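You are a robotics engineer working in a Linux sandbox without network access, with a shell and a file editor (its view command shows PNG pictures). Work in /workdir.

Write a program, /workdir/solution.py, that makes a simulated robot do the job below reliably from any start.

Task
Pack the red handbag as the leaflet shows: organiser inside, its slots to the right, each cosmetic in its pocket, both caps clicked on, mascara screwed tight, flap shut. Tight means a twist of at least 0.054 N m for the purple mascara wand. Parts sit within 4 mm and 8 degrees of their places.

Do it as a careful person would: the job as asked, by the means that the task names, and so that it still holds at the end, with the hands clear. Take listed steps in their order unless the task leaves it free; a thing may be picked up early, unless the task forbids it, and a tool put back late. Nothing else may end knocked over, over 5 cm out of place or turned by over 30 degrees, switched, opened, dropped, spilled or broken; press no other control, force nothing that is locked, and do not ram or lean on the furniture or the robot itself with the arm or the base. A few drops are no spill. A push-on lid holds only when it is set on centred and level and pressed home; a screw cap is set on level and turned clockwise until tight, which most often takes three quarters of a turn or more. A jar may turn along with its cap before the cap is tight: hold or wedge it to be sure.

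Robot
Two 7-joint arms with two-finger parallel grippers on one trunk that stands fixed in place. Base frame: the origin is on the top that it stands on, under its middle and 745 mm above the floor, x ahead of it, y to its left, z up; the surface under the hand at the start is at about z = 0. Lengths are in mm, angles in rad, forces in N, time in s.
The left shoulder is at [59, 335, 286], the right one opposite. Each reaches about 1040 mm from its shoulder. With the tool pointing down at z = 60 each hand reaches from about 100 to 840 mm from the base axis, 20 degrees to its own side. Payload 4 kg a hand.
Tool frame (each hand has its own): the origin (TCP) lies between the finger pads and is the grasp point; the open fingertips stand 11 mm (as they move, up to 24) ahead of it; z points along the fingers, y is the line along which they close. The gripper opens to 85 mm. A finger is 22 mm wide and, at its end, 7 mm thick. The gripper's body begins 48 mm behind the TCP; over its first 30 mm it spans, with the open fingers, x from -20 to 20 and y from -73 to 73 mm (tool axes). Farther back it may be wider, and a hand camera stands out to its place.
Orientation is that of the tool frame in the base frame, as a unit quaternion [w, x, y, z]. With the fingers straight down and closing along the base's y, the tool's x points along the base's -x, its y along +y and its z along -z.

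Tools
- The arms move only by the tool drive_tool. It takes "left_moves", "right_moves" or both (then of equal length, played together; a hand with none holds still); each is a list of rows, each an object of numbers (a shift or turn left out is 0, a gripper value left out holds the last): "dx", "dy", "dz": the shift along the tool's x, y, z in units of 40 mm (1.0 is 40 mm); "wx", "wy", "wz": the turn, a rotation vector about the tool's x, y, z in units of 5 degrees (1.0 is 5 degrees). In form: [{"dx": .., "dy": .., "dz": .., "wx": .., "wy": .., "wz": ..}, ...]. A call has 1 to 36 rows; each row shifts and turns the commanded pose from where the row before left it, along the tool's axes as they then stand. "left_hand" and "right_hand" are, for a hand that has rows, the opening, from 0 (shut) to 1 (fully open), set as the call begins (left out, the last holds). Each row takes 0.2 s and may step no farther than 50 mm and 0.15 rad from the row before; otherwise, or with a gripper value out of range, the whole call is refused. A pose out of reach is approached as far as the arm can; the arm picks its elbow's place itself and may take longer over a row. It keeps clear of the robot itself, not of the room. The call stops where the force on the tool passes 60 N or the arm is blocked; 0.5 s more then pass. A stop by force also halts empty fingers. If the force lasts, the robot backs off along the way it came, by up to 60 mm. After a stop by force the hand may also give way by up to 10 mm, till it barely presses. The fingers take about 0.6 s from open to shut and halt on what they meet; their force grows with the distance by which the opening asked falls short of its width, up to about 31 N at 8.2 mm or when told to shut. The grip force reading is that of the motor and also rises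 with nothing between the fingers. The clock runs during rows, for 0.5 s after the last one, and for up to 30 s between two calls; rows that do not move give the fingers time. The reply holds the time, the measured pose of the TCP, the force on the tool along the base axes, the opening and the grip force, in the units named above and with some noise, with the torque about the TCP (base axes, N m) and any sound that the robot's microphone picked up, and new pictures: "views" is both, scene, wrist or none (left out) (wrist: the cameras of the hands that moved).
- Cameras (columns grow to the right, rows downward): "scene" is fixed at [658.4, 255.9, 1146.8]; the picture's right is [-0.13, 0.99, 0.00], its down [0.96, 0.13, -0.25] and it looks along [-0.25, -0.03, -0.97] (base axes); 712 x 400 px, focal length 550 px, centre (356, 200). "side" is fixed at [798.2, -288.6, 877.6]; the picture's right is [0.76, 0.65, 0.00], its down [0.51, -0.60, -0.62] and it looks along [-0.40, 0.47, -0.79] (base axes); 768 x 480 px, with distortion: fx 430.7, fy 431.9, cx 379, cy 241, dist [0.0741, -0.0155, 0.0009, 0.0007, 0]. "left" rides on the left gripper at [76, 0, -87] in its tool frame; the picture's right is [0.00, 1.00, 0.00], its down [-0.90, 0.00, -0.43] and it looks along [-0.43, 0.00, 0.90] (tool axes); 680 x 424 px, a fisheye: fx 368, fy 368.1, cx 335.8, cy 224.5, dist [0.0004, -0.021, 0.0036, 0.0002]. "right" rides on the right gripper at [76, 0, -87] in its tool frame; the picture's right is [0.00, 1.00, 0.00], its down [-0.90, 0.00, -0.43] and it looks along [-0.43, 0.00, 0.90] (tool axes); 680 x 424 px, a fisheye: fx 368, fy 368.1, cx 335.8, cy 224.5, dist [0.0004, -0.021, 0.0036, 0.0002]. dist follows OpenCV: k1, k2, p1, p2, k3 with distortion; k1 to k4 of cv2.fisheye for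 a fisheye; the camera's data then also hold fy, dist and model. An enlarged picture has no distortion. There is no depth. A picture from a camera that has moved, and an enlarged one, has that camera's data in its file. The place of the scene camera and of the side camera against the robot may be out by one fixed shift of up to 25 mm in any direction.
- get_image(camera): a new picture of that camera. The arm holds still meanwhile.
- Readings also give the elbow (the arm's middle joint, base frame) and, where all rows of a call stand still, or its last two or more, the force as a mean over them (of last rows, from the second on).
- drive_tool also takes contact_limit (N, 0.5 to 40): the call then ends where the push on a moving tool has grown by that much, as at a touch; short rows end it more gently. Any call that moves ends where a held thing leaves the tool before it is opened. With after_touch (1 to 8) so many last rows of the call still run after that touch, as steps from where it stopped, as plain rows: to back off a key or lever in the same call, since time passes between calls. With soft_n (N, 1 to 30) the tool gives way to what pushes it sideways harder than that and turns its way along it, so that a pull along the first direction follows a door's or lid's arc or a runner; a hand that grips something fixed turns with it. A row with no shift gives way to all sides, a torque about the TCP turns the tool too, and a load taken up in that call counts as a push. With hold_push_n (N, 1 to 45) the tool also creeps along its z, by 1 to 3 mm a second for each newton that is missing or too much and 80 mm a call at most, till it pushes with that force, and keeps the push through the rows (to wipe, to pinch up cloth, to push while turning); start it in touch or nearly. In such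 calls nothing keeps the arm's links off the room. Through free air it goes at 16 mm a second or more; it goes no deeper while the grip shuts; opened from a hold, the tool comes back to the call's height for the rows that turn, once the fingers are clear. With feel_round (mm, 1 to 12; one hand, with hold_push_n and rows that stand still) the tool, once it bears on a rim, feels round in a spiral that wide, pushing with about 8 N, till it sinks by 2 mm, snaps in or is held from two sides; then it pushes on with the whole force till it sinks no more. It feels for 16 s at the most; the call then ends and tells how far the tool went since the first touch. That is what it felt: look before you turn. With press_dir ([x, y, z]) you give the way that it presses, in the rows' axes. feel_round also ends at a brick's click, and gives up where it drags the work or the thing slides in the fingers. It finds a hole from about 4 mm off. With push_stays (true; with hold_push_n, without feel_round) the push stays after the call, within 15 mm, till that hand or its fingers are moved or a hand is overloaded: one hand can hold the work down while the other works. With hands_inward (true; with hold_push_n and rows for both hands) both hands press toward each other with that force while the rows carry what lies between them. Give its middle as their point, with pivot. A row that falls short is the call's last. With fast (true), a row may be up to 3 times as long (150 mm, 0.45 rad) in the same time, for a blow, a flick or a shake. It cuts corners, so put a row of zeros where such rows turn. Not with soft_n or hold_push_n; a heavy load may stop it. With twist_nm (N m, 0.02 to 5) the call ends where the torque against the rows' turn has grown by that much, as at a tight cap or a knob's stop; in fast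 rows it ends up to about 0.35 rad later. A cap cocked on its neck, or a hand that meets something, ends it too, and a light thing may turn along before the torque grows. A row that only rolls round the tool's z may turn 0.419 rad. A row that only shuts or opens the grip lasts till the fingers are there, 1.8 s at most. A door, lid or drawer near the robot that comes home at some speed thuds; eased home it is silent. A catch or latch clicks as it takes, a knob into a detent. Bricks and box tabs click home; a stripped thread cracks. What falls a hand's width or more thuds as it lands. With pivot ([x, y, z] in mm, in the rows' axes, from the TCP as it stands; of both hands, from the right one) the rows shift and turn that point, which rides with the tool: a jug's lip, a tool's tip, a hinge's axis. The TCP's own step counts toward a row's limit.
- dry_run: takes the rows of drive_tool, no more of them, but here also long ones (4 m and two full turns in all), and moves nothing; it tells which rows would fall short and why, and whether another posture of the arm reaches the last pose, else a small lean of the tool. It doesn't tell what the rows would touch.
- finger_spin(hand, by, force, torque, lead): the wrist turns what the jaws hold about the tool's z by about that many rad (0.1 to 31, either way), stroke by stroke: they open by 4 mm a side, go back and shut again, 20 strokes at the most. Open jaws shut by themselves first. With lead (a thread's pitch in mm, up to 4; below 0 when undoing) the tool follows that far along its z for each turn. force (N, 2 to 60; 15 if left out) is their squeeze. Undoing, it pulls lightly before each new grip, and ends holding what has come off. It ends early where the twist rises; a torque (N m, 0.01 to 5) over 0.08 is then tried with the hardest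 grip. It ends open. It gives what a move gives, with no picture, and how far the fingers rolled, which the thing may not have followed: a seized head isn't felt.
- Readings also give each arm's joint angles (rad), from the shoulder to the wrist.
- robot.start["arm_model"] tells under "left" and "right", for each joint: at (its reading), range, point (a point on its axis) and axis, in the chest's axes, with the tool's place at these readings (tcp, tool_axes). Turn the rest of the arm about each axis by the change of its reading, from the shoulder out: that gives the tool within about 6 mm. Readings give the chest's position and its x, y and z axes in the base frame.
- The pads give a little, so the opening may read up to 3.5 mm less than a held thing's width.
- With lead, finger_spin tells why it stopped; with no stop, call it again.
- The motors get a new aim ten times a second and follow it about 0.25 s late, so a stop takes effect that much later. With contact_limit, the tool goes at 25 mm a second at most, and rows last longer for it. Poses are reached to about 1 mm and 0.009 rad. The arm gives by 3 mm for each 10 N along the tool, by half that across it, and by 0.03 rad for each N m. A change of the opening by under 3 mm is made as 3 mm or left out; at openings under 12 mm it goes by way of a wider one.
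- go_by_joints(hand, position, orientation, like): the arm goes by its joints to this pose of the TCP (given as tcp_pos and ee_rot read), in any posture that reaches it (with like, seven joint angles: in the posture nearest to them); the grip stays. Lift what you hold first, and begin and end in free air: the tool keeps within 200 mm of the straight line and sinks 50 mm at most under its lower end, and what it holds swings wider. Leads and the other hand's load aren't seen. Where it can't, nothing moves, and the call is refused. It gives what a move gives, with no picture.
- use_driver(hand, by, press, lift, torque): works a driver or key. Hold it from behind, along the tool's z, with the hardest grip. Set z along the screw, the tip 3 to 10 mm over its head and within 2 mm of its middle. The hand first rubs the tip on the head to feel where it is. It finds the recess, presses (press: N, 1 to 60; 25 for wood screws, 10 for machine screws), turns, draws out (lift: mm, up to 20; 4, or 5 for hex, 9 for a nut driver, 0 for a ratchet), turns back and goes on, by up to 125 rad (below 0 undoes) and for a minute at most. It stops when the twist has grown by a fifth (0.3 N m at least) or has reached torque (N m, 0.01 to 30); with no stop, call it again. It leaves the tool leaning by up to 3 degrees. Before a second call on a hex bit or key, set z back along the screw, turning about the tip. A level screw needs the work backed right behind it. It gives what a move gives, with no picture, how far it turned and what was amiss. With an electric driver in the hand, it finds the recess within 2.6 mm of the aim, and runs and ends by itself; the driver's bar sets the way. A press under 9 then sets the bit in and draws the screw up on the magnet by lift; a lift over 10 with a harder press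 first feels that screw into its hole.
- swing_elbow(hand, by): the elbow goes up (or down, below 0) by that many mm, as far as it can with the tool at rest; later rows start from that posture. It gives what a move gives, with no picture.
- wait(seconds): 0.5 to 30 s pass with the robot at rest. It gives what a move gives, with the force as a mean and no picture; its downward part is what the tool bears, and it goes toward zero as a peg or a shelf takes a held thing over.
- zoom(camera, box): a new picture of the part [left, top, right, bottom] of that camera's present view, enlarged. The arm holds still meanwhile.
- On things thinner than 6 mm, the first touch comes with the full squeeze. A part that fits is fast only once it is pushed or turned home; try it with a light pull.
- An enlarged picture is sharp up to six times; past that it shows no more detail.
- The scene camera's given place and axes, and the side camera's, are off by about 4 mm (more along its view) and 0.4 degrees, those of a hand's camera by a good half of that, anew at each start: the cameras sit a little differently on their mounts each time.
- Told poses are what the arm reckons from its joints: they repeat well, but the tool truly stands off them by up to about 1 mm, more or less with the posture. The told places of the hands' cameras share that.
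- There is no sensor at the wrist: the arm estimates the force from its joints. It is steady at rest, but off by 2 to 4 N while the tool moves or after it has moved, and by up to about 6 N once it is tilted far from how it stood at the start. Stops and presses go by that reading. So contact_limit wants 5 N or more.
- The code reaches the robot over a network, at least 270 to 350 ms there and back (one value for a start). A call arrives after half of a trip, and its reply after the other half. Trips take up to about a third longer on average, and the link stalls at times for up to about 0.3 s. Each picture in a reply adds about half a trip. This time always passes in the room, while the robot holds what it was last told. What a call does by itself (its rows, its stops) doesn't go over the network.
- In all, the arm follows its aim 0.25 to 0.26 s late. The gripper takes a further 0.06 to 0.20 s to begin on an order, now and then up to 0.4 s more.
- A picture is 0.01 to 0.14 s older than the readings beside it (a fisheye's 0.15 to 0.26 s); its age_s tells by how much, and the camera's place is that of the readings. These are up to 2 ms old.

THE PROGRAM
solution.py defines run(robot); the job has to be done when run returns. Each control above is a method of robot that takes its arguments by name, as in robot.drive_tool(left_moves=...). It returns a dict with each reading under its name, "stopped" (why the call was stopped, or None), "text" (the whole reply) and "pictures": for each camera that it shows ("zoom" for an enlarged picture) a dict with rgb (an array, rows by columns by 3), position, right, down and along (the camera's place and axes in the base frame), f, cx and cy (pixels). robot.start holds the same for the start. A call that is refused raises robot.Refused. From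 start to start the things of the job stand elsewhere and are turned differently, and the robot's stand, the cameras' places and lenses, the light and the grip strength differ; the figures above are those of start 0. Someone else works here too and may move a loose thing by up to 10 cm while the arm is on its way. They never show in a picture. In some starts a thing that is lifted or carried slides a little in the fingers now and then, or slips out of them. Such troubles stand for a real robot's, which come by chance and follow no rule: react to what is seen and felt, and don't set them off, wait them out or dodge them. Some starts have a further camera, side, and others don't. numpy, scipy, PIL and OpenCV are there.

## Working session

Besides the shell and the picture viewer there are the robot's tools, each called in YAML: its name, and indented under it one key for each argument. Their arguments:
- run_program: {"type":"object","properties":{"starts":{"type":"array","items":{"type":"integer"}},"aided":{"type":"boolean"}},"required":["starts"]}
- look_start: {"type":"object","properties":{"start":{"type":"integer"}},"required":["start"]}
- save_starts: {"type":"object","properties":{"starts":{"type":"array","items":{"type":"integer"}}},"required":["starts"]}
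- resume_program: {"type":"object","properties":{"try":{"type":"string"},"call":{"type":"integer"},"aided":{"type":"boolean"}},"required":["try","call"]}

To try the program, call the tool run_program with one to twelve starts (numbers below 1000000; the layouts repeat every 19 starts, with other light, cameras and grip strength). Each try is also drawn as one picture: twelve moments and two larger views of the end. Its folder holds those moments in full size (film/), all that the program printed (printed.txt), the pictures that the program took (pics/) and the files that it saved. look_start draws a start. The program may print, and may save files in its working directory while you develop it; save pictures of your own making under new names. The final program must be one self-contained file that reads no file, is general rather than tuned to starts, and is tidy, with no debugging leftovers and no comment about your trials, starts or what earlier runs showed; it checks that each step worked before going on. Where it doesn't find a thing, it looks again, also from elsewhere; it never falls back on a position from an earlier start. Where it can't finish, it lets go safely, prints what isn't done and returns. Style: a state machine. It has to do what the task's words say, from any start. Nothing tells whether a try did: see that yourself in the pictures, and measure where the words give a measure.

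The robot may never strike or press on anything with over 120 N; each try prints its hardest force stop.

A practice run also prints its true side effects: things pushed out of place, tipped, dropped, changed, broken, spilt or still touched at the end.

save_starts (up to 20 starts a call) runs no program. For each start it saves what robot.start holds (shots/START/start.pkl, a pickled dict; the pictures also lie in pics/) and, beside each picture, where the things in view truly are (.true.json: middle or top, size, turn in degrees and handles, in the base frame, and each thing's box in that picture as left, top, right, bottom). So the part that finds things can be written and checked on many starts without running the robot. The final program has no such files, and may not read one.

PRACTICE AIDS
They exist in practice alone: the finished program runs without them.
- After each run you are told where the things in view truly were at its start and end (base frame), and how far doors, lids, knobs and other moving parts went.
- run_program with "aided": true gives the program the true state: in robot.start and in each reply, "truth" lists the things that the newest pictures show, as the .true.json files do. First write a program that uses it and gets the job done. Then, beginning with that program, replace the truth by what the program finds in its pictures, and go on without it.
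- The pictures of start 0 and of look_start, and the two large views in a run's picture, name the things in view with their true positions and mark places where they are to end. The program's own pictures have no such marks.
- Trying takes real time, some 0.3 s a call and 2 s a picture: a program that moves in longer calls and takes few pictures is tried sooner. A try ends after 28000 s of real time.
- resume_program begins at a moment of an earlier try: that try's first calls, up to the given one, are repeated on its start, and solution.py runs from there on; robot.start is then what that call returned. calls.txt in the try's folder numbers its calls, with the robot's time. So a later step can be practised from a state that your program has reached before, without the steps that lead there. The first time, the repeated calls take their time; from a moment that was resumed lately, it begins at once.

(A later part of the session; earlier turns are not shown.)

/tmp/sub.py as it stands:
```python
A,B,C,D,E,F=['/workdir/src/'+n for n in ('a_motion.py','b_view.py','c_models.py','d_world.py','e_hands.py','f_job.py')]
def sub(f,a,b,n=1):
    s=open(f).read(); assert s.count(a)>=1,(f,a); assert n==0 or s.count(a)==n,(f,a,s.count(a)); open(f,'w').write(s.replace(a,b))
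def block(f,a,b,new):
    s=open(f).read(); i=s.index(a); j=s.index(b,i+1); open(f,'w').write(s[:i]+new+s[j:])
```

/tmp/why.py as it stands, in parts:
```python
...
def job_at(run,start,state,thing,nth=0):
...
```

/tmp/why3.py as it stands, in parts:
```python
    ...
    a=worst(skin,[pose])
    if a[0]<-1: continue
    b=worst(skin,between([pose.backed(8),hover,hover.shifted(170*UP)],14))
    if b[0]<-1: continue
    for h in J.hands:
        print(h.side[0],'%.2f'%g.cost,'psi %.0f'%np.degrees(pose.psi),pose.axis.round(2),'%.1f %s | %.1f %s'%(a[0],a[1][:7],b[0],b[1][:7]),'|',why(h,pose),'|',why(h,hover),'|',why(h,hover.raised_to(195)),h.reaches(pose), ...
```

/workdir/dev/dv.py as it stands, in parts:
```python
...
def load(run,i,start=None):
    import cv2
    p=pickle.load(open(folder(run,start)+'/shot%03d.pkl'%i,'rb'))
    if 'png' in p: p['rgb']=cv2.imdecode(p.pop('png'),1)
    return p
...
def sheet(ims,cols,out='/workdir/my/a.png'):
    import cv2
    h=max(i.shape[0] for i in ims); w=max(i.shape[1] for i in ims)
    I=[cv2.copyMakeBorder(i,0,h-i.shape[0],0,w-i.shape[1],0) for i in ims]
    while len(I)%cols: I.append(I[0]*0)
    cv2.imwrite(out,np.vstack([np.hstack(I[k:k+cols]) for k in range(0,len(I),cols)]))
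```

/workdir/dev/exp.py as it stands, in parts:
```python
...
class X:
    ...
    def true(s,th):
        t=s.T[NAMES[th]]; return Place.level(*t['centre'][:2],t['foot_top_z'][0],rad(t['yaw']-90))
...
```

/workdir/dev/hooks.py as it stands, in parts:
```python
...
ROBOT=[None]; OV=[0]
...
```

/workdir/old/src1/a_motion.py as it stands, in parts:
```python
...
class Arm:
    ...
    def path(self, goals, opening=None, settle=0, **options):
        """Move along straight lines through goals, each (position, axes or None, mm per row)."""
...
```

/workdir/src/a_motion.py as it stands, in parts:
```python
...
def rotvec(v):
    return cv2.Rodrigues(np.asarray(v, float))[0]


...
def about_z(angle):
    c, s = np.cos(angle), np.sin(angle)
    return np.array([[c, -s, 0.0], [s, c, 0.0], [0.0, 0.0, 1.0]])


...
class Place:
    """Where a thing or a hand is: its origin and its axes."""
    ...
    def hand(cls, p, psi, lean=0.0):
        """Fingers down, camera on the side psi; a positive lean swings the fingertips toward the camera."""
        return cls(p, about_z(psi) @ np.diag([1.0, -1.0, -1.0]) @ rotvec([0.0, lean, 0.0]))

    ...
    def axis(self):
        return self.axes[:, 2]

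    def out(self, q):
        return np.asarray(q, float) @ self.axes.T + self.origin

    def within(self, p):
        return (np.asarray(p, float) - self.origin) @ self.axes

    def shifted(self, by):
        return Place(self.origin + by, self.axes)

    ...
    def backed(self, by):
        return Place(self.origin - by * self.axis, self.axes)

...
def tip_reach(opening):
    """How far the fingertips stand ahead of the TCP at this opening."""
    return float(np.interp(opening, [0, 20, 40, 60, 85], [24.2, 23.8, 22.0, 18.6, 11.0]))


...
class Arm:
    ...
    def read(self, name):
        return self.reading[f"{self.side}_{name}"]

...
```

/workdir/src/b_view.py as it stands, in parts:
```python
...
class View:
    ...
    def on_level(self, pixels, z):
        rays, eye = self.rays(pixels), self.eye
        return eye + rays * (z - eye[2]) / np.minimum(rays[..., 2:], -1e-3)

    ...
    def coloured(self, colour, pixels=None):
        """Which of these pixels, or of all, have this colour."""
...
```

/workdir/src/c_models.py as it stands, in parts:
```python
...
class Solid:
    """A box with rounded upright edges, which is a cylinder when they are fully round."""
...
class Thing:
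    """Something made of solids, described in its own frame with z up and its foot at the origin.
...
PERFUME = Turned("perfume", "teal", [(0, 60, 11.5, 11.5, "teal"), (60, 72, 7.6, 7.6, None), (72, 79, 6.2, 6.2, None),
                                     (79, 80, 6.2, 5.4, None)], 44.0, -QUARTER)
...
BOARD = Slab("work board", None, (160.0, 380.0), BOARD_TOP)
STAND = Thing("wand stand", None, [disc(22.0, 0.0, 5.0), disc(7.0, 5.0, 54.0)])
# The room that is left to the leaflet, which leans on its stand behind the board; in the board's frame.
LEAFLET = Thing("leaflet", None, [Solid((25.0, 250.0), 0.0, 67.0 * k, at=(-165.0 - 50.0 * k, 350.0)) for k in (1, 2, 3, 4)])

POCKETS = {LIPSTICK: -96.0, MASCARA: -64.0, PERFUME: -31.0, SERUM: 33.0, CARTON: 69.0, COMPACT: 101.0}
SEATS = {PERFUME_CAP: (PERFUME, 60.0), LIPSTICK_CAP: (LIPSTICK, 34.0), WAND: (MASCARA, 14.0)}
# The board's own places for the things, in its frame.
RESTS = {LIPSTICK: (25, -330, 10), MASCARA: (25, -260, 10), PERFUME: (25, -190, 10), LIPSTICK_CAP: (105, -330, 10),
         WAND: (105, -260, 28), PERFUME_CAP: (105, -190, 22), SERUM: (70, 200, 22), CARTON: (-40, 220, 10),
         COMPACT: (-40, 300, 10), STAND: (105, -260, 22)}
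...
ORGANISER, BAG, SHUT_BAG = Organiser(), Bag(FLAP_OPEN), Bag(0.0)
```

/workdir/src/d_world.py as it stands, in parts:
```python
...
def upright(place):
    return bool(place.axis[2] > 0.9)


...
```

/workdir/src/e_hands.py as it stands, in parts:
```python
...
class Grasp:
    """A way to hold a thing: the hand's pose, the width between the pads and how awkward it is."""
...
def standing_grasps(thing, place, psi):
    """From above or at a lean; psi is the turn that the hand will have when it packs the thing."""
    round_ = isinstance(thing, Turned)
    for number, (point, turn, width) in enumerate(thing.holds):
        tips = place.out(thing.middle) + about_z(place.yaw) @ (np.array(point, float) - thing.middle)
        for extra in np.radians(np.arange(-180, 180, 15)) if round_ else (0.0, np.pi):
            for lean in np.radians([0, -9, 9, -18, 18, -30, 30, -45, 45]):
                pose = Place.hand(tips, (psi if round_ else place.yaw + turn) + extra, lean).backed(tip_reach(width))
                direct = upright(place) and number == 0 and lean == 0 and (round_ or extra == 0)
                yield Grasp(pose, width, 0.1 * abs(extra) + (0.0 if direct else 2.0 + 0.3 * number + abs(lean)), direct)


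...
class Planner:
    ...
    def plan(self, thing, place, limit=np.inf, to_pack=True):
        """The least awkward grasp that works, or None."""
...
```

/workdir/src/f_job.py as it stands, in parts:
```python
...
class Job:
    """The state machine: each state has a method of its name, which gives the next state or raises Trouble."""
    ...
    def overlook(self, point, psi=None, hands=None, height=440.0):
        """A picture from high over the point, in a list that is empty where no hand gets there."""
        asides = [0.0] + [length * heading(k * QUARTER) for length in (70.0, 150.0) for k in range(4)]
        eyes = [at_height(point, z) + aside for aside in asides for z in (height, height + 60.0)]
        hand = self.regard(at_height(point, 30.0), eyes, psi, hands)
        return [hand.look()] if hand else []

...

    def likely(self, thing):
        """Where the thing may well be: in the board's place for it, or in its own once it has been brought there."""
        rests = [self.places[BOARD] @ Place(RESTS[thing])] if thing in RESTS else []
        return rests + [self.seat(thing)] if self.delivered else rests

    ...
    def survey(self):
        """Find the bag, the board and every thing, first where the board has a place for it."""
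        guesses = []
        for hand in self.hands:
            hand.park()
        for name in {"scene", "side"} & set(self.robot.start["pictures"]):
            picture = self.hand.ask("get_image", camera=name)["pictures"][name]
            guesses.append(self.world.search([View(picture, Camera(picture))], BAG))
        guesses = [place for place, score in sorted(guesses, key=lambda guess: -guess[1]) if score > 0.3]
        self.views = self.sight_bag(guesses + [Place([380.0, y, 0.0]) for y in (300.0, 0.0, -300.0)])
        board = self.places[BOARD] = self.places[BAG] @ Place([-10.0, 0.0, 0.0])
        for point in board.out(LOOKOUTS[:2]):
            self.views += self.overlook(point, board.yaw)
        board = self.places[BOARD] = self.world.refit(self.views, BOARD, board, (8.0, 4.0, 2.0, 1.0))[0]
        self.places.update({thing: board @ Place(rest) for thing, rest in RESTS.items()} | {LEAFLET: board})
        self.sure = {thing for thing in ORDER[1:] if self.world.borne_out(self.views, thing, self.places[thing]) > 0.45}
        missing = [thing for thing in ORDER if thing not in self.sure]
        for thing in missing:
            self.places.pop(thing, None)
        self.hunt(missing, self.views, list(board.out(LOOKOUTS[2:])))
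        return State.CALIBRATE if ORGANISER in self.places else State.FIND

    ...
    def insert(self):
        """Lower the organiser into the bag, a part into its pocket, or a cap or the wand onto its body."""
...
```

```bash
cd /workdir && sed -e 's/if a\[0\]<-1: continue/if a[0]<-25: continue/; s/if b\[0\]<-1: continue/pass/; s/for h in J.hands:/for h in [h for h in J.hands if h.reaches(pose)]:/' /tmp/why3.py > /tmp/why4.py; python3 /tmp/why4.py 63 181 perfume | sort -k1,1 -k2,2n | cut -c1-130; python3 - <<'E'
import json,glob,numpy as np
for s in range(19):
    T={}
    for f in glob.glob('/workdir/shots/%d/**/*.true.json'%s,recursive=True):
        d=json.load(open(f)); d=d if isinstance(d,list) else d.get('things',d)
        for t in d: T[t['name']]=t
    if s==0: print(T.get('handbag leaflet'))
    if 'handbag leaflet' in T:
        b=T['white work board']; l=T['handbag leaflet']; a=np.radians(b['yaw']-90)
        R=np.array([[np.cos(a),-np.sin(a)],[np.sin(a),np.cos(a)]])
        print(s,((np.array(l['centre'][:2])-b['centre'][:2])@R).round(),l['yaw']-b['yaw'],l.get('size'))
E
```

```text
l 2.16 psi -136 [-0.11 -0.11 -0.99] -2.5 handbag | -2.5 handbag | tw -2.3 d 288 beh -110 mast 341 ik 0.1 | tw -2.3 d 323 beh -60 m
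l 2.18 psi -121 [-0.08 -0.13 -0.99] -2.5 handbag | -2.5 handbag | tw -2.1 d 279 beh -103 mast 341 ik 0.1 | tw -2.1 d 313 beh -52 m
l 2.18 psi -151 [-0.14 -0.08 -0.99] -2.4 handbag | -2.5 handbag | tw -2.6 d 295 beh -117 mast 341 ik 0.0 | tw -2.6 d 331 beh -68 m
l 2.29 psi -61 [-0.08  0.14 -0.99] -2.5 handbag | -2.5 handbag | tw -1.0 d 283 beh -142 mast 341 ik 0.1 | tw -0.9 d 318 beh -79 ma
l 2.29 psi 149 [-0.13  0.08 -0.99] -2.5 handbag | -2.5 handbag | tw 2.7 d 298 beh -140 mast 341 ik 0.0 | tw 2.7 d 334 beh -85 mast
l 2.31 psi -136 [-0.22 -0.22 -0.95] -2.5 handbag | -2.5 handbag | tw -2.3 d 324 beh -113 mast 341 ik 0.0 | tw -2.4 d 362 beh -77 m
l 2.31 psi -46 [-0.11  0.11 -0.99] -0.3 handbag | -1.3 handbag | tw -0.7 d 291 beh -142 mast 341 ik 0.1 | tw -0.7 d 327 beh -83 ma
l 2.31 psi 134 [-0.11  0.11 -0.99] -0.3 handbag | -1.0 handbag | tw 2.4 d 291 beh -142 mast 341 ik 0.0 | tw 2.4 d 327 beh -83 mast
l 2.34 psi -121 [-0.16 -0.27 -0.95] -2.1 handbag | -2.5 handbag | tw -2.1 d 308 beh -98 mast 341 ik 0.0 | tw -2.1 d 344 beh -61 ma
l 2.34 psi -151 [-0.27 -0.15 -0.95] -2.4 handbag | -2.5 handbag | tw -2.6 d 337 beh -129 mast 341 ik 0.0 | tw -2.6 d 376 beh -94 m
l 2.34 psi -31 [-0.13  0.08 -0.99] -2.5 handbag | -2.5 handbag | tw -0.5 d 298 beh -140 mast 341 ik 0.1 | tw -0.4 d 334 beh -85 ma
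l 2.34 psi 119 [-0.08  0.14 -0.99] -2.5 handbag | -2.5 handbag | tw 2.2 d 283 beh -142 mast 341 ik 0.0 | tw 2.2 d 318 beh -79 mast
l 2.37 psi -106 [-0.08 -0.3  -0.95] -2.4 handbag | -2.4 handbag | tw -1.8 d 287 beh -84 mast 341 ik 0.0 | tw -1.9 d 323 beh -46 ma
l 2.37 psi -16 [-0.15  0.04 -0.99] -2.3 handbag | -2.5 handbag | tw -0.2 d 301 beh -136 mast 341 ik 0.0 | tw -0.2 d 337 beh -84 ma
l 2.39 psi -1 [-0.16  0.   -0.99] -2.5 handbag | -2.5 handbag | tw 0.1 d 302 beh -131 mast 341 ik 0.0 | tw 0.0 d 338 beh -80 mast 
l 2.42 psi -76 [-0.08  0.3  -0.95] -2.5 handbag | -2.5 handbag | tw -1.2 d 296 beh -177 mast 340 ik 0.0 | tw -1.1 d 332 beh -117 m
l 2.42 psi 14 [-0.15 -0.04 -0.99] -2.4 handbag | -2.5 handbag | tw 0.3 d 300 beh -125 mast 341 ik 0.1 | tw 0.3 d 336 beh -75 mast 
l 2.45 psi -61 [-0.15  0.27 -0.95] -2.5 handbag | -2.5 handbag | tw -1.0 d 315 beh -179 mast 341 ik 0.1 | tw -0.9 d 352 beh -128 m
l 2.45 psi 149 [-0.27  0.16 -0.95] -2.4 handbag | -2.5 handbag | tw 2.7 d 340 beh -174 mast 341 ik 0.0 | tw 2.7 d 380 beh -134 mas
l 2.45 psi 29 [-0.14 -0.08 -0.99] -2.4 handbag | -2.5 handbag | tw 0.6 d 295 beh -117 mast 341 ik 0.0 | tw 0.5 d 331 beh -68 mast 
l 2.45 psi 59 [-0.08 -0.13 -0.99] -2.3 handbag | -2.5 handbag | tw 1.1 d 279 beh -103 mast 341 ik 0.1 | tw 1.0 d 313 beh -52 mast 
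l 2.47 psi -46 [-0.22  0.22 -0.95] -1.9 handbag | -2.5 handbag | tw -0.7 d 330 beh -178 mast 341 ik 0.1 | tw -0.7 d 368 beh -133 m
l 2.47 psi 134 [-0.22  0.22 -0.95] -2.3 handbag | -2.5 handbag | tw 2.4 d 330 beh -178 mast 341 ik 0.0 | tw 2.5 d 368 beh -133 mas
l 2.47 psi 44 [-0.11 -0.11 -0.99] -2.5 handbag | -2.5 handbag | tw 0.8 d 288 beh -110 mast 341 ik 0.1 | tw 0.8 d 323 beh -60 mast 
l 2.50 psi -31 [-0.27  0.16 -0.95] -2.5 handbag | -2.5 handbag | tw -0.5 d 340 beh -174 mast 341 ik 0.0 | tw -0.4 d 380 beh -134 m
l 2.50 psi 119 [-0.15  0.27 -0.95] -2.4 handbag | -2.5 handbag | tw 2.2 d 315 beh -179 mast 341 ik 0.0 | tw 2.2 d 352 beh -128 mas
l 2.52 psi -136 [-0.36 -0.35 -0.87] -2.4 handbag | -2.5 handbag | tw -2.3 d 373 beh -119 mast 341 ik 0.0 | tw -2.4 d 415 beh -95 m
l 2.52 psi -16 [-0.3   0.08 -0.95] -2.5 handbag | -2.5 handbag | tw -0.2 d 347 beh -167 mast 341 ik 0.1 | tw -0.2 d 387 beh -129 m
l 2.52 psi 104 [-0.08  0.3  -0.95] -2.5 handbag | -2.5 handbag | tw 1.9 d 296 beh -177 mast 340 ik 0.0 | tw 2.0 d 332 beh -117 mas
l 2.55 psi -1 [-0.31  0.   -0.95] -2.4 handbag | -2.5 handbag | tw 0.1 d 348 beh -156 mast 341 ik 0.0 | tw 0.0 d 388 beh -121 mast
l 2.55 psi -121 [-0.26 -0.43 -0.87] -1.9 handbag | -2.5 handbag | tw -2.1 d 349 beh -93 mast 341 ik 0.0 | tw -2.2 d 390 beh -67 ma
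l 2.55 psi -151 [-0.44 -0.24 -0.87] -2.0 handbag | -2.5 handbag | tw -2.6 d 390 beh -146 mast 341 ik 0.0 | tw -2.7 d 434 beh -123 
l 2.58 psi -106 [-0.14 -0.48 -0.87] 1.5 handbag | 0.8 handbag | tw -1.8 d 320 beh -68 mast 341 ik 0.0 | tw -2.0 d 358 beh -40 mast
l 2.58 psi 14 [-0.3  -0.08 -0.95] -2.5 handbag | -2.5 handbag | tw 0.3 d 345 beh -143 mast 341 ik 0.0 | tw 0.3 d 385 beh -108 mast
l 2.58 psi 74 [-0.08 -0.3  -0.95] -2.6 leaflet | -2.8 leaflet | tw 1.3 d 287 beh -84 mast 341 ik 0.1 | tw 1.2 d 323 beh -46 mast 3
l 2.60 psi -91 [ 0.01  0.5  -0.87] -2.4 handbag | -2.5 handbag | tw -1.5 d 300 beh -184 mast 326 ik 0.0 | tw -1.3 d 337 beh -171 m
l 2.60 psi -91 [-0.01 -0.5  -0.87] -1.7 handbag | 3.4 leaflet | tw -1.6 d 286 beh -46 mast 341 ik 0.0 | tw -1.7 d 322 beh -18 mast
l 2.60 psi 29 [-0.27 -0.15 -0.95] -2.4 handbag | -2.5 handbag | tw 0.6 d 337 beh -129 mast 341 ik 0.0 | tw 0.5 d 376 beh -94 mast 
l 2.60 psi 59 [-0.16 -0.27 -0.95] -1.7 handbag | -2.5 handbag | tw 1.1 d 308 beh -98 mast 341 ik 0.0 | tw 1.0 d 344 beh -61 mast 3
l 2.63 psi -76 [-0.12  0.48 -0.87] -2.4 handbag | -2.5 handbag | tw -1.2 d 332 beh -186 mast 333 ik 0.0 | tw -1.1 d 371 beh -188 m
l 2.63 psi 44 [-0.22 -0.22 -0.95] -2.5 handbag | -2.5 handbag | tw 0.8 d 324 beh -113 mast 341 ik 0.0 | tw 0.8 d 362 beh -77 mast 
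l 2.65 psi -61 [-0.24  0.44 -0.87] -2.5 handbag | -2.5 handbag | tw -1.0 d 359 beh -187 mast 338 ik 0.0 | tw -0.8 d 400 beh -199 m
l 2.65 psi 149 [-0.43  0.26 -0.87] -2.5 handbag | -2.5 handbag | tw 2.7 d 395 beh -187 mast 341 ik 0.0 | tw 2.7 d 440 beh -200 mas
l 2.68 psi -46 [-0.35  0.36 -0.87] -2.5 handbag | -2.5 handbag | tw -0.7 d 380 beh -188 mast 341 ik 0.0 | tw -0.6 d 423 beh -203 m
l 2.68 psi 134 [-0.35  0.36 -0.87] -2.2 handbag | -2.5 handbag | tw 2.4 d 380 beh -188 mast 341 ik 0.0 | tw 2.5 d 423 beh -203 mas
l 2.71 psi -31 [-0.43  0.26 -0.87] -2.5 handbag | -2.5 handbag | tw -0.5 d 395 beh -187 mast 341 ik 0.0 | tw -0.4 d 440 beh -200 m
l 2.71 psi 119 [-0.24  0.44 -0.87] -2.5 handbag | -2.5 handbag | tw 2.2 d 359 beh -187 mast 338 ik 0.0 | tw 2.3 d 400 beh -199 mas
l 2.73 psi -16 [-0.48  0.14 -0.87] -2.4 handbag | -2.5 handbag | tw -0.2 d 404 beh -186 mast 341 ik 0.0 | tw -0.2 d 449 beh -189 m
l 2.73 psi 104 [-0.12  0.48 -0.87] -2.3 handbag | -2.5 handbag | tw 1.9 d 332 beh -186 mast 333 ik 0.0 | tw 2.1 d 371 beh -188 mas
l 2.76 psi -1 [-0.5   0.01 -0.87] -2.5 handbag | -2.5 handbag | tw 0.0 d 406 beh -184 mast 341 ik 0.0 | tw 0.0 d 451 beh -172 mast
l 2.76 psi 89 [ 0.01  0.5  -0.87] -2.4 handbag | -2.5 handbag | tw 1.7 d 300 beh -184 mast 326 ik 0.0 | tw 1.8 d 337 beh -171 mast
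l 2.76 psi 89 [-0.01 -0.5  -0.87] -14.5 leaflet | -21.6 leaflet | tw 1.6 d 286 beh -46 mast 341 ik 0.1 | tw 1.4 d 322 beh -18 mast
l 2.79 psi -136 [-0.51 -0.49 -0.71] -2.5 handbag | -2.5 handbag | tw -2.4 d 432 beh -127 mast 341 ik 0.0 | tw -2.5 d 479 beh -109 
l 2.79 psi 14 [-0.48 -0.12 -0.87] -2.3 handbag | -2.5 handbag | tw 0.3 d 401 beh -170 mast 341 ik 0.0 | tw 0.3 d 446 beh -149 mast
l 2.79 psi 74 [-0.14 -0.48 -0.87] -17.5 leaflet | -18.5 leaflet | tw 1.3 d 320 beh -68 mast 341 ik 0.0 | tw 1.2 d 358 beh -40 mast
l 2.81 psi -121 [-0.36 -0.61 -0.71] 3.2 leaflet | -2.4 handbag | tw -2.1 d 403 beh -87 mast 341 ik 0.0 | tw -2.3 d 448 beh -65 mas
l 2.81 psi -151 [-0.62 -0.35 -0.71] -1.9 handbag | -2.5 handbag | tw -2.6 d 453 beh -166 mast 341 ik 0.0 | tw -2.7 d 503 beh -152 
l 2.81 psi 29 [-0.44 -0.24 -0.87] -2.1 handbag | -2.5 handbag | tw 0.5 d 390 beh -146 mast 341 ik 0.0 | tw 0.5 d 434 beh -123 mast
l 2.81 psi 59 [-0.26 -0.43 -0.87] -10.7 leaflet | -2.5 handbag | tw 1.1 d 349 beh -93 mast 341 ik 0.0 | tw 0.9 d 390 beh -67 mast 
l 2.84 psi -106 [ 0.19  0.68 -0.71] -2.4 handbag | -2.5 handbag | tw -1.7 d 297 beh -184 mast 279 ik 0.0 | tw -1.5 d 333 beh -209 
l 2.84 psi -106 [-0.19 -0.68 -0.71] -16.7 leaflet | -18.9 leaflet | tw -1.8 d 367 beh -47 mast 341 ik 0.0 | tw -2.0 d 409 beh -22 
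l 2.84 psi 44 [-0.36 -0.35 -0.87] -2.4 handbag | -2.5 handbag | tw 0.8 d 373 beh -119 mast 341 ik 0.0 | tw 0.7 d 415 beh -95 mast 
l 2.86 psi -91 [ 0.01  0.71 -0.71] -2.5 handbag | -2.5 handbag | tw -1.4 d 343 beh -188 mast 304 ik 0.0 | tw -1.3 d 382 beh -223 m
l 2.86 psi -91 [-0.01 -0.71 -0.71] -24.5 leaflet | -24.8 leaflet | tw -1.6 d 325 beh -8 mast 341 ik 0.0 | tw -1.8 d 364 beh 25 mas
l 2.89 psi -76 [ 0.17 -0.69 -0.71] -23.2 leaflet | -24.2 leaflet | tw -1.3 d 278 beh 29 mast 341 ik 0.1 | tw -1.5 d 312 beh 71 mas
l 2.89 psi -76 [-0.17  0.69 -0.71] -2.5 organis | -2.9 organis | tw -1.2 d 382 beh -190 mast 320 ik 0.0 | tw -1.0 d 425 beh -233 m
l 2.92 psi -61 [-0.35  0.62 -0.71] -7.9 organis | -8.4 organis | tw -0.9 d 415 beh -192 mast 332 ik 0.0 | tw -0.8 d 461 beh -240 m
l 2.92 psi 149 [-0.61  0.36 -0.71] -2.5 handbag | -2.5 handbag | tw 2.7 d 459 beh -192 mast 341 ik 0.0 | tw 2.8 d 510 beh -240 mas
l 2.94 psi -46 [-0.49  0.51 -0.71] -8.5 organis | -9.1 organis | tw -0.7 d 441 beh -193 mast 339 ik 0.0 | tw -0.6 d 490 beh -242 m
l 2.94 psi 134 [-0.49  0.51 -0.71] -2.4 handbag | -2.5 handbag | tw 2.5 d 441 beh -193 mast 339 ik 0.0 | tw 2.6 d 490 beh -242 mas
l 2.97 psi -31 [-0.61  0.36 -0.71] -8.0 organis | -8.6 organis | tw -0.4 d 459 beh -192 mast 341 ik 0.0 | tw -0.4 d 510 beh -240 m
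l 2.97 psi 119 [-0.35  0.62 -0.71] -2.5 handbag | -2.5 handbag | tw 2.2 d 415 beh -192 mast 332 ik 0.0 | tw 2.3 d 461 beh -240 mas
l 2.99 psi -16 [-0.68  0.19 -0.71] -2.8 organis | -2.9 organis | tw -0.2 d 470 beh -190 mast 341 ik 0.0 | tw -0.2 d 521 beh -233 m
l 2.99 psi 104 [ 0.17 -0.69 -0.71] -24.1 leaflet | -24.9 leaflet | tw 1.8 d 278 beh 29 mast 341 ik 0.1 | tw 1.6 d 312 beh 71 mast 
l 2.99 psi 104 [-0.17  0.69 -0.71] -2.3 handbag | -2.5 handbag | tw 1.9 d 382 beh -190 mast 320 ik 0.0 | tw 2.1 d 425 beh -233 mas
l 3.02 psi -1 [-0.71  0.01 -0.71] -2.5 handbag | -2.5 handbag | tw 0.0 d 472 beh -188 mast 341 ik 0.0 | tw 0.0 d 524 beh -223 mast
l 3.02 psi 89 [ 0.01  0.71 -0.71] -2.5 handbag | -2.5 handbag | tw 1.7 d 343 beh -188 mast 304 ik 0.0 | tw 1.9 d 382 beh -223 mast
l 3.02 psi 89 [-0.01 -0.71 -0.71] -24.9 leaflet | -25.0 leaflet | tw 1.6 d 325 beh -8 mast 341 ik 0.0 | tw 1.3 d 364 beh 25 mast 3
l 3.05 psi 14 [-0.69 -0.17 -0.71] -2.4 handbag | -2.5 handbag | tw 0.3 d 467 beh -184 mast 341 ik 0.0 | tw 0.2 d 517 beh -193 mast
l 3.05 psi 74 [ 0.19  0.68 -0.71] -2.5 handbag | -2.5 handbag | tw 1.4 d 297 beh -184 mast 279 ik 0.0 | tw 1.6 d 333 beh -209 mast
l 3.05 psi 74 [-0.19 -0.68 -0.71] -24.9 leaflet | -25.0 leaflet | tw 1.3 d 367 beh -47 mast 341 ik 0.0 | tw 1.1 d 409 beh -22 mast
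l 3.07 psi 29 [-0.62 -0.35 -0.71] -2.4 handbag | -2.5 handbag | tw 0.5 d 453 beh -166 mast 341 ik 0.0 | tw 0.5 d 503 beh -152 mast
l 3.07 psi 59 [-0.36 -0.61 -0.71] -24.8 leaflet | -24.9 leaflet | tw 1.0 d 403 beh -87 mast 341 ik 0.0 | tw 0.9 d 448 beh -65 mast
l 3.10 psi 44 [-0.51 -0.49 -0.71] -7.8 leaflet | -7.7 leaflet | tw 0.8 d 432 beh -127 mast 341 ik 0.0 | tw 0.7 d 479 beh -109 mast
{'name': 'handbag leaflet', 'centre': [40.0, 615.0, 133.0], 'size': [420.0, 193.0, 265.0], 'yaw': 81.0, 'tilt': 0, 'foot_top_z': [0.0, 265.0], 'box': [122, -159, 642, -26]}
0 [-305.  323.] -9.0 [420.0, 193.0, 265.0]Traceback (most recent call last):
  File "<stdin>", line 9, in <module>
KeyError: 'white work board'
```

```bash
cd /workdir && cat > /tmp/leaf.py <<'E'
import sys,glob,pickle,re,numpy as np,os
sys.path.insert(0,'/workdir/dev')
found={}
for d in sorted(glob.glob('/workdir/runs/0[4-6]*_start*'),reverse=True):
    s=int(d.split('start')[1]); L=s%19
    if L in found: continue
    T={}; src=None
    for f in sorted(glob.glob(d+'/shot*.pkl'))[:40]:
        p=pickle.load(open(f,'rb'))
        for t in p.get('truth') or []:
            T.setdefault(t['name'],t)
        if 'handbag leaflet' in T and 'white work board' in T: break
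    if 'handbag leaflet' in T and 'white work board' in T:
        b=T['white work board']; l=T['handbag leaflet']; a=np.radians(b['yaw']-90)
        R=np.array([[np.cos(a),-np.sin(a)],[np.sin(a),np.cos(a)]])
        found[L]=(((np.array(l['centre'][:2])-b['centre'][:2])@R).round(),l['yaw']-b['yaw'],l['size'],d[14:],b['centre'],b['yaw'])
for L in sorted(found): print(L,*found[L])
pickle.dump(found,open('/tmp/leaf.pkl','wb'))
E
python3 /tmp/leaf.py; ls runs/063_start181 | head -80 | tr '\n' ' '
```

```text
0 [-305.  323.] -9.0 [420.0, 193.0, 265.0] 061_start171 [345.0, 292.0, 11.0] 90.0
1 [-367.  348.] 11.0 [420.0, 193.0, 265.0] 061_start172 [364.0, 303.0, 11.0] 89.0
2 [-356.  312.] -6.0 [420.0, 193.0, 265.0] 061_start173 [356.0, 314.0, 11.0] 91.0
3 [-381.  295.] 15.0 [420.0, 193.0, 265.0] 061_start174 [336.0, 328.0, 11.0] 88.0
4 [-400.  279.] 8.0 [420.0, 193.0, 265.0] 061_start175 [333.0, 328.0, 11.0] 88.0
5 [-354.  389.] 6.0 [420.0, 193.0, 265.0] 060_start157 [358.0, 296.0, 11.0] 91.0
6 [-395.  287.] 6.0 [420.0, 193.0, 265.0] 056_start6 [337.0, 312.0, 11.0] 86.0
7 [-361.  321.] -14.0 [420.0, 193.0, 265.0] 060_start159 [345.0, 301.0, 11.0] 88.0
8 [-378.  326.] 5.0 [420.0, 193.0, 265.0] 060_start160 [333.0, 310.0, 11.0] 86.0
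9 [-391.  297.] 3.0 [420.0, 193.0, 265.0] 060_start161 [301.0, 305.0, 11.0] 89.0
10 [-385.  176.] 6.0 [420.0, 193.0, 265.0] 063_start181 [430.0, 198.0, 11.0] 44.0
11 [-382.  279.] 0.0 [420.0, 193.0, 265.0] 047_start106 [327.0, 304.0, 11.0] 86.0
12 [-344.  352.] 7.0 [420.0, 193.0, 265.0] 060_start164 [350.0, 290.0, 11.0] 90.0
13 [-374.  377.] -19.0 [420.0, 193.0, 265.0] 060_start165 [350.0, 290.0, 11.0] 90.0
14 [-358.  323.] 13.0 [420.0, 193.0, 265.0] 056_start14 [366.0, 329.0, 11.0] 89.0
15 [-342.  338.] -7.0 [420.0, 193.0, 265.0] 056_start15 [305.0, 306.0, 11.0] 92.0
16 [-363.  374.] 8.0 [420.0, 193.0, 265.0] 061_start168 [345.0, 292.0, 11.0] 89.0
17 [-373.  346.] 10.0 [420.0, 193.0, 265.0] 061_start169 [338.0, 287.0, 11.0] 89.0
18 [-321.  330.] -8.0 [420.0, 193.0, 265.0] 061_start170 [350.0, 290.0, 11.0] 90.0
calls.txt film film.png log.txt ov000.jpg ov001.jpg ov002.jpg ov003.jpg ov004.jpg ov005.jpg ov006.jpg ov007.jpg ov008.jpg ov009.jpg ov010.jpg ov011.jpg ov012.jpg ov013.jpg ov014.jpg ov015.jpg ov016.jpg ov017.jpg ov018.jpg ov019.jpg ov020.jpg ov021.jpg ov022.jpg ov023.jpg ov024.jpg ov025.jpg ov026.jpg ov027.jpg ov028.jpg ov029.jpg ov030.jpg ov031.jpg ov032.jpg ov033.jpg ov034.jpg ov035.jpg ov036.jpg ov037.jpg ov038.jpg ov039.jpg ov040.jpg pics printed.txt shot000.pkl shot001.pkl shot002.pkl shot003.pkl shot004.pkl shot005.pkl shot006.pkl shot007.pkl shot008.pkl shot009.pkl shot010.pkl shot011.pkl shot012.pkl shot013.pkl shot014.pkl shot015.pkl shot016.pkl shot017.pkl shot018.pkl shot019.pkl shot020.pkl shot021.pkl shot022.pkl shot023.pkl shot024.pkl shot025.pkl shot026.pkl shot027.pkl shot028.pkl shot029.pkl shot030.pkl shot031.pkl shot032.pkl 
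```

```bash
cd /workdir && python3 - <<'E'
import sys; sys.path.insert(0,'dev')
from dv import *
import cv2
ims=[]
for i in range(9):
    p=load(63,i,181); im=cv2.resize(p['rgb'][...,::-1],(510,318)).copy(); cv2.putText(im,'%d %s'%(i,p['cam']),(5,20),0,.6,(0,255,255),2); ims.append(im)
sheet(ims,3)
E
```

```text
(no output)
```

View /workdir/my/a.png

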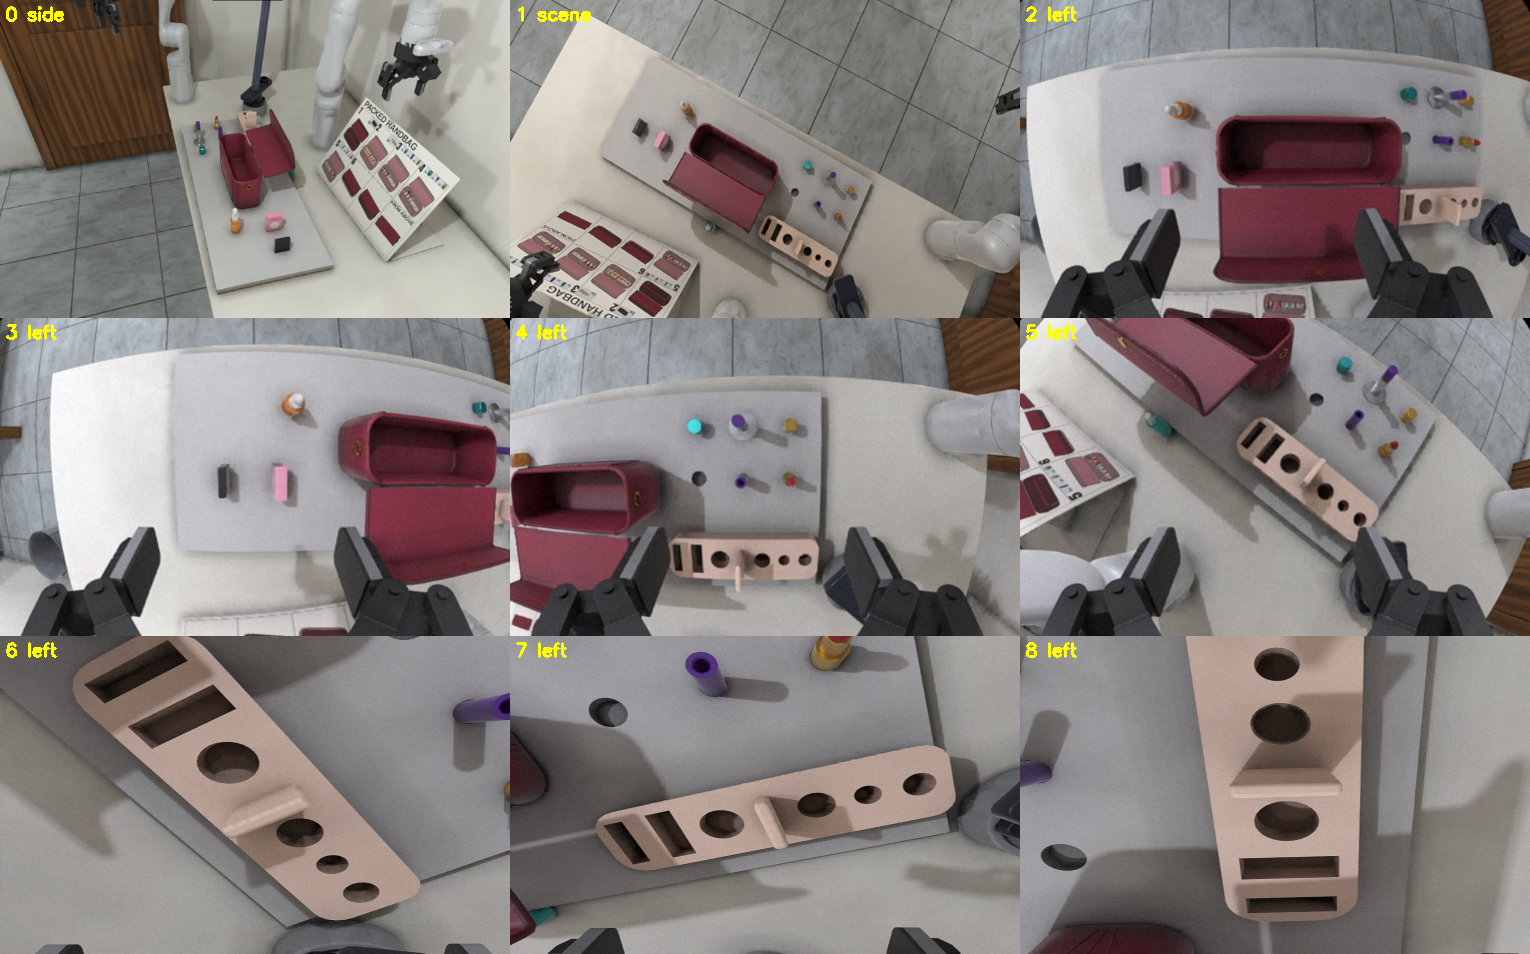

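```bash
cd /workdir && cp -r src old/src_062 && cat > /tmp/marg.py <<'E'
exec(open('/tmp/why.py').read().split("if __name__")[0])
import itertools
J=job_at(63,181,'grasp','perfume',-1); th=PERFUME; pl0=J.places[th]; P=J.planner; W=J.world
bag=J.places[BAG]; board=J.places[BOARD]; stairs=LEAFLET
def plate(foot): return Thing("leaflet",None,[Solid((100.,250.),0.,330.,at=(-100.,0.),frame=Place([foot,350,0],rotvec([0,-0.63,0])))])
def grasps(leans,stepdeg):
    def sg(thing, place, psi):
        round_ = isinstance(thing, Turned)
        for number, (point, turn, width) in enumerate(thing.holds):
            tips = place.out(thing.middle) + about_z(place.yaw) @ (np.array(point, float) - thing.middle)
            for extra in np.radians(np.arange(-180, 180, stepdeg)) if round_ else (0.0, np.pi):
                for lean in np.radians(leans):
                    pose = Place.hand(tips, (psi if round_ else place.yaw + turn) + extra, lean).backed(tip_reach(width))
                    direct = upright(place) and number == 0 and lean == 0 and (round_ or extra == 0)
                    yield Grasp(pose, width, 0.1 * abs(extra) + (0.0 if direct else 2.0 + 0.3 * number + abs(lean)), direct)
    return sg
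L0=[0,-9,9,-18,18,-30,30,-45,45]; L1=[0]+[s*a for a in (9,18,27,36,45) for s in(-1,1)]
for name,leaf,leans,st in (('stairs',stairs,L0,15),('stairs fine',stairs,L1,15),('plate',plate(-190),L0,15),('plate fine',plate(-190),L1,15),('plate fine -255',plate(-255),L1,15)):
    for t in list(J.places):
        if t.name=='leaflet': del J.places[t]
    J.places[leaf]=board; globals()['standing_grasps']=grasps(leans,st); out=[]
    for dx,dy in ((0,0),(3,0),(6,0),(9,0),(-4,0),(-10,0),(-20,0),(0,20),(0,-20),(0,50),(0,-50)):
        pl=J.places[th]=pl0.shifted(bag.axes@[dx,dy,0]); g=P.plan(th,pl)
        out.append('-' if g is None else '%.1f(%.0f,%.0f)'%(g.cost,np.degrees(g.pose.psi),np.degrees(np.arccos(-g.pose.axis[2]))))
    print(name,*out)
E
time python3 /tmp/marg.py
```

```text
stairs - - - - 3.5(-106,30) 4.0(-106,30) 2.4(-106,18) - - - -
stairs fine - - - - - 2.7(-91,27) 2.4(-106,18) - 3.6(-106,36) - 3.2(-106,36)
plate - - - - 2.7(-91,30) 2.6(-91,30) 2.4(-106,18) 4.3(89,18) - - 3.3(-106,45)
plate fine 2.7(-91,36) 2.7(-91,36) 2.7(-91,36) - 3.0(-91,36) 2.6(-91,27) 2.4(-106,18) 3.2(-106,36) 2.7(-91,36) - 3.2(-106,36)
plate fine -255 2.7(89,27) 2.7(-91,36) 2.7(-91,36) 2.9(-91,45) 2.7(89,27) 2.6(-91,27) 2.4(-106,18) 2.7(89,27) 2.7(-91,36) 2.5(104,18) 2.9(-91,45)
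real	0m36.270s
user	0m36.023s
sys	0m0.064s
```

```bash
cd /workdir && grep -n "LEAFLET" src/*.py dev/*.py && python3 - <<'E'
exec(open('/tmp/sub.py').read())
block(C,"# The room that is left to the leaflet","\nPOCKETS = ",'''# The room that is left to the leaflet, which leans back on its stand; the origin is the middle of its front edge.
LEAFLET = Thing("leaflet", None, [Solid((100.0, 250.0), 0.0, 335.0, at=(-100.0, 0.0), frame=Place([0, 0, 0], rotvec([0, -0.63, 0])))])
''')
sub(E,"np.radians([0, -9, 9, -18, 18, -30, 30, -45, 45])","np.radians([0, -9, 9, -18, 18, -27, 27, -36, 36, -45, 45])")
sub(F,'''    def likely(self, thing):
''','''    def sight_leaflet(self):
        """Keep clear of all that is behind the board, or of no more than the leaflet if its red drawings are seen there."""
        board = self.places[BOARD]
        self.places[LEAFLET] = board @ Place([-BOARD.half[0] - 20.0, 300.0, 0.0])
        views = self.overlook(self.places[LEAFLET].out([-20.0, -20.0, 0.0]), board.yaw)
        for view in views:
            x, y, _ = board.within(view.on_level(np.argwhere(view.coloured("red"))[:, ::-1], 30.0)).T
            behind = (x < -BOARD.half[0]) & (np.abs(y - 300.0) < 450.0)
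            if behind.sum() > 1000:
                front = np.percentile(x[behind], 99.8)
                ends = np.percentile(y[behind & (x > front - 150.0)], [1, 99])
                print('LEAF', behind.sum(), front.round(), ends.round())
                if np.ptp(ends) > 300.0:
                    self.places[LEAFLET] = board @ Place([front + 45.0, ends.mean(), 0.0])
        return views

    def likely(self, thing):
''')
sub(F,'''        self.places.update({thing: board @ Place(rest) for thing, rest in RESTS.items()} | {LEAFLET: board})
''','''        self.places.update({thing: board @ Place(rest) for thing, rest in RESTS.items()})
        self.views += self.sight_leaflet()
''')
E
cat > solution.py <<'E'
exec(open('/workdir/dev/hooks.py').read())
_sl=Job.sight_leaflet
def sl(self):
    v=_sl(self); b=self.places[BOARD]
    pickle.dump((b.origin,b.axes,ROBOT[0].k-1,self.hand.camera.grey),open('leaf.pkl','wb'))
    print(self.hand.side,[b.within(x.eye).round() for x in v],round(np.degrees(self.hand.pose.psi-b.yaw)))
    raise SystemExit
Job.sight_leaflet=sl
run=dev_run
E
```

```text
src/c_models.py:142:LEAFLET = Thing("leaflet", None, [Solid((25.0, 250.0), 0.0, 67.0 * k, at=(-165.0 - 50.0 * k, 350.0)) for k in (1, 2, 3, 4)])
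src/f_job.py:202:        self.places.update({thing: board @ Place(rest) for thing, rest in RESTS.items()} | {LEAFLET: board})
dev/hooks.py:110:    if BAG in self.world.places and LEAFLET in self.world.places:
dev/tr.py:23:ALL={t.name:t for t in [*NAMES,LEAFLET]}
```

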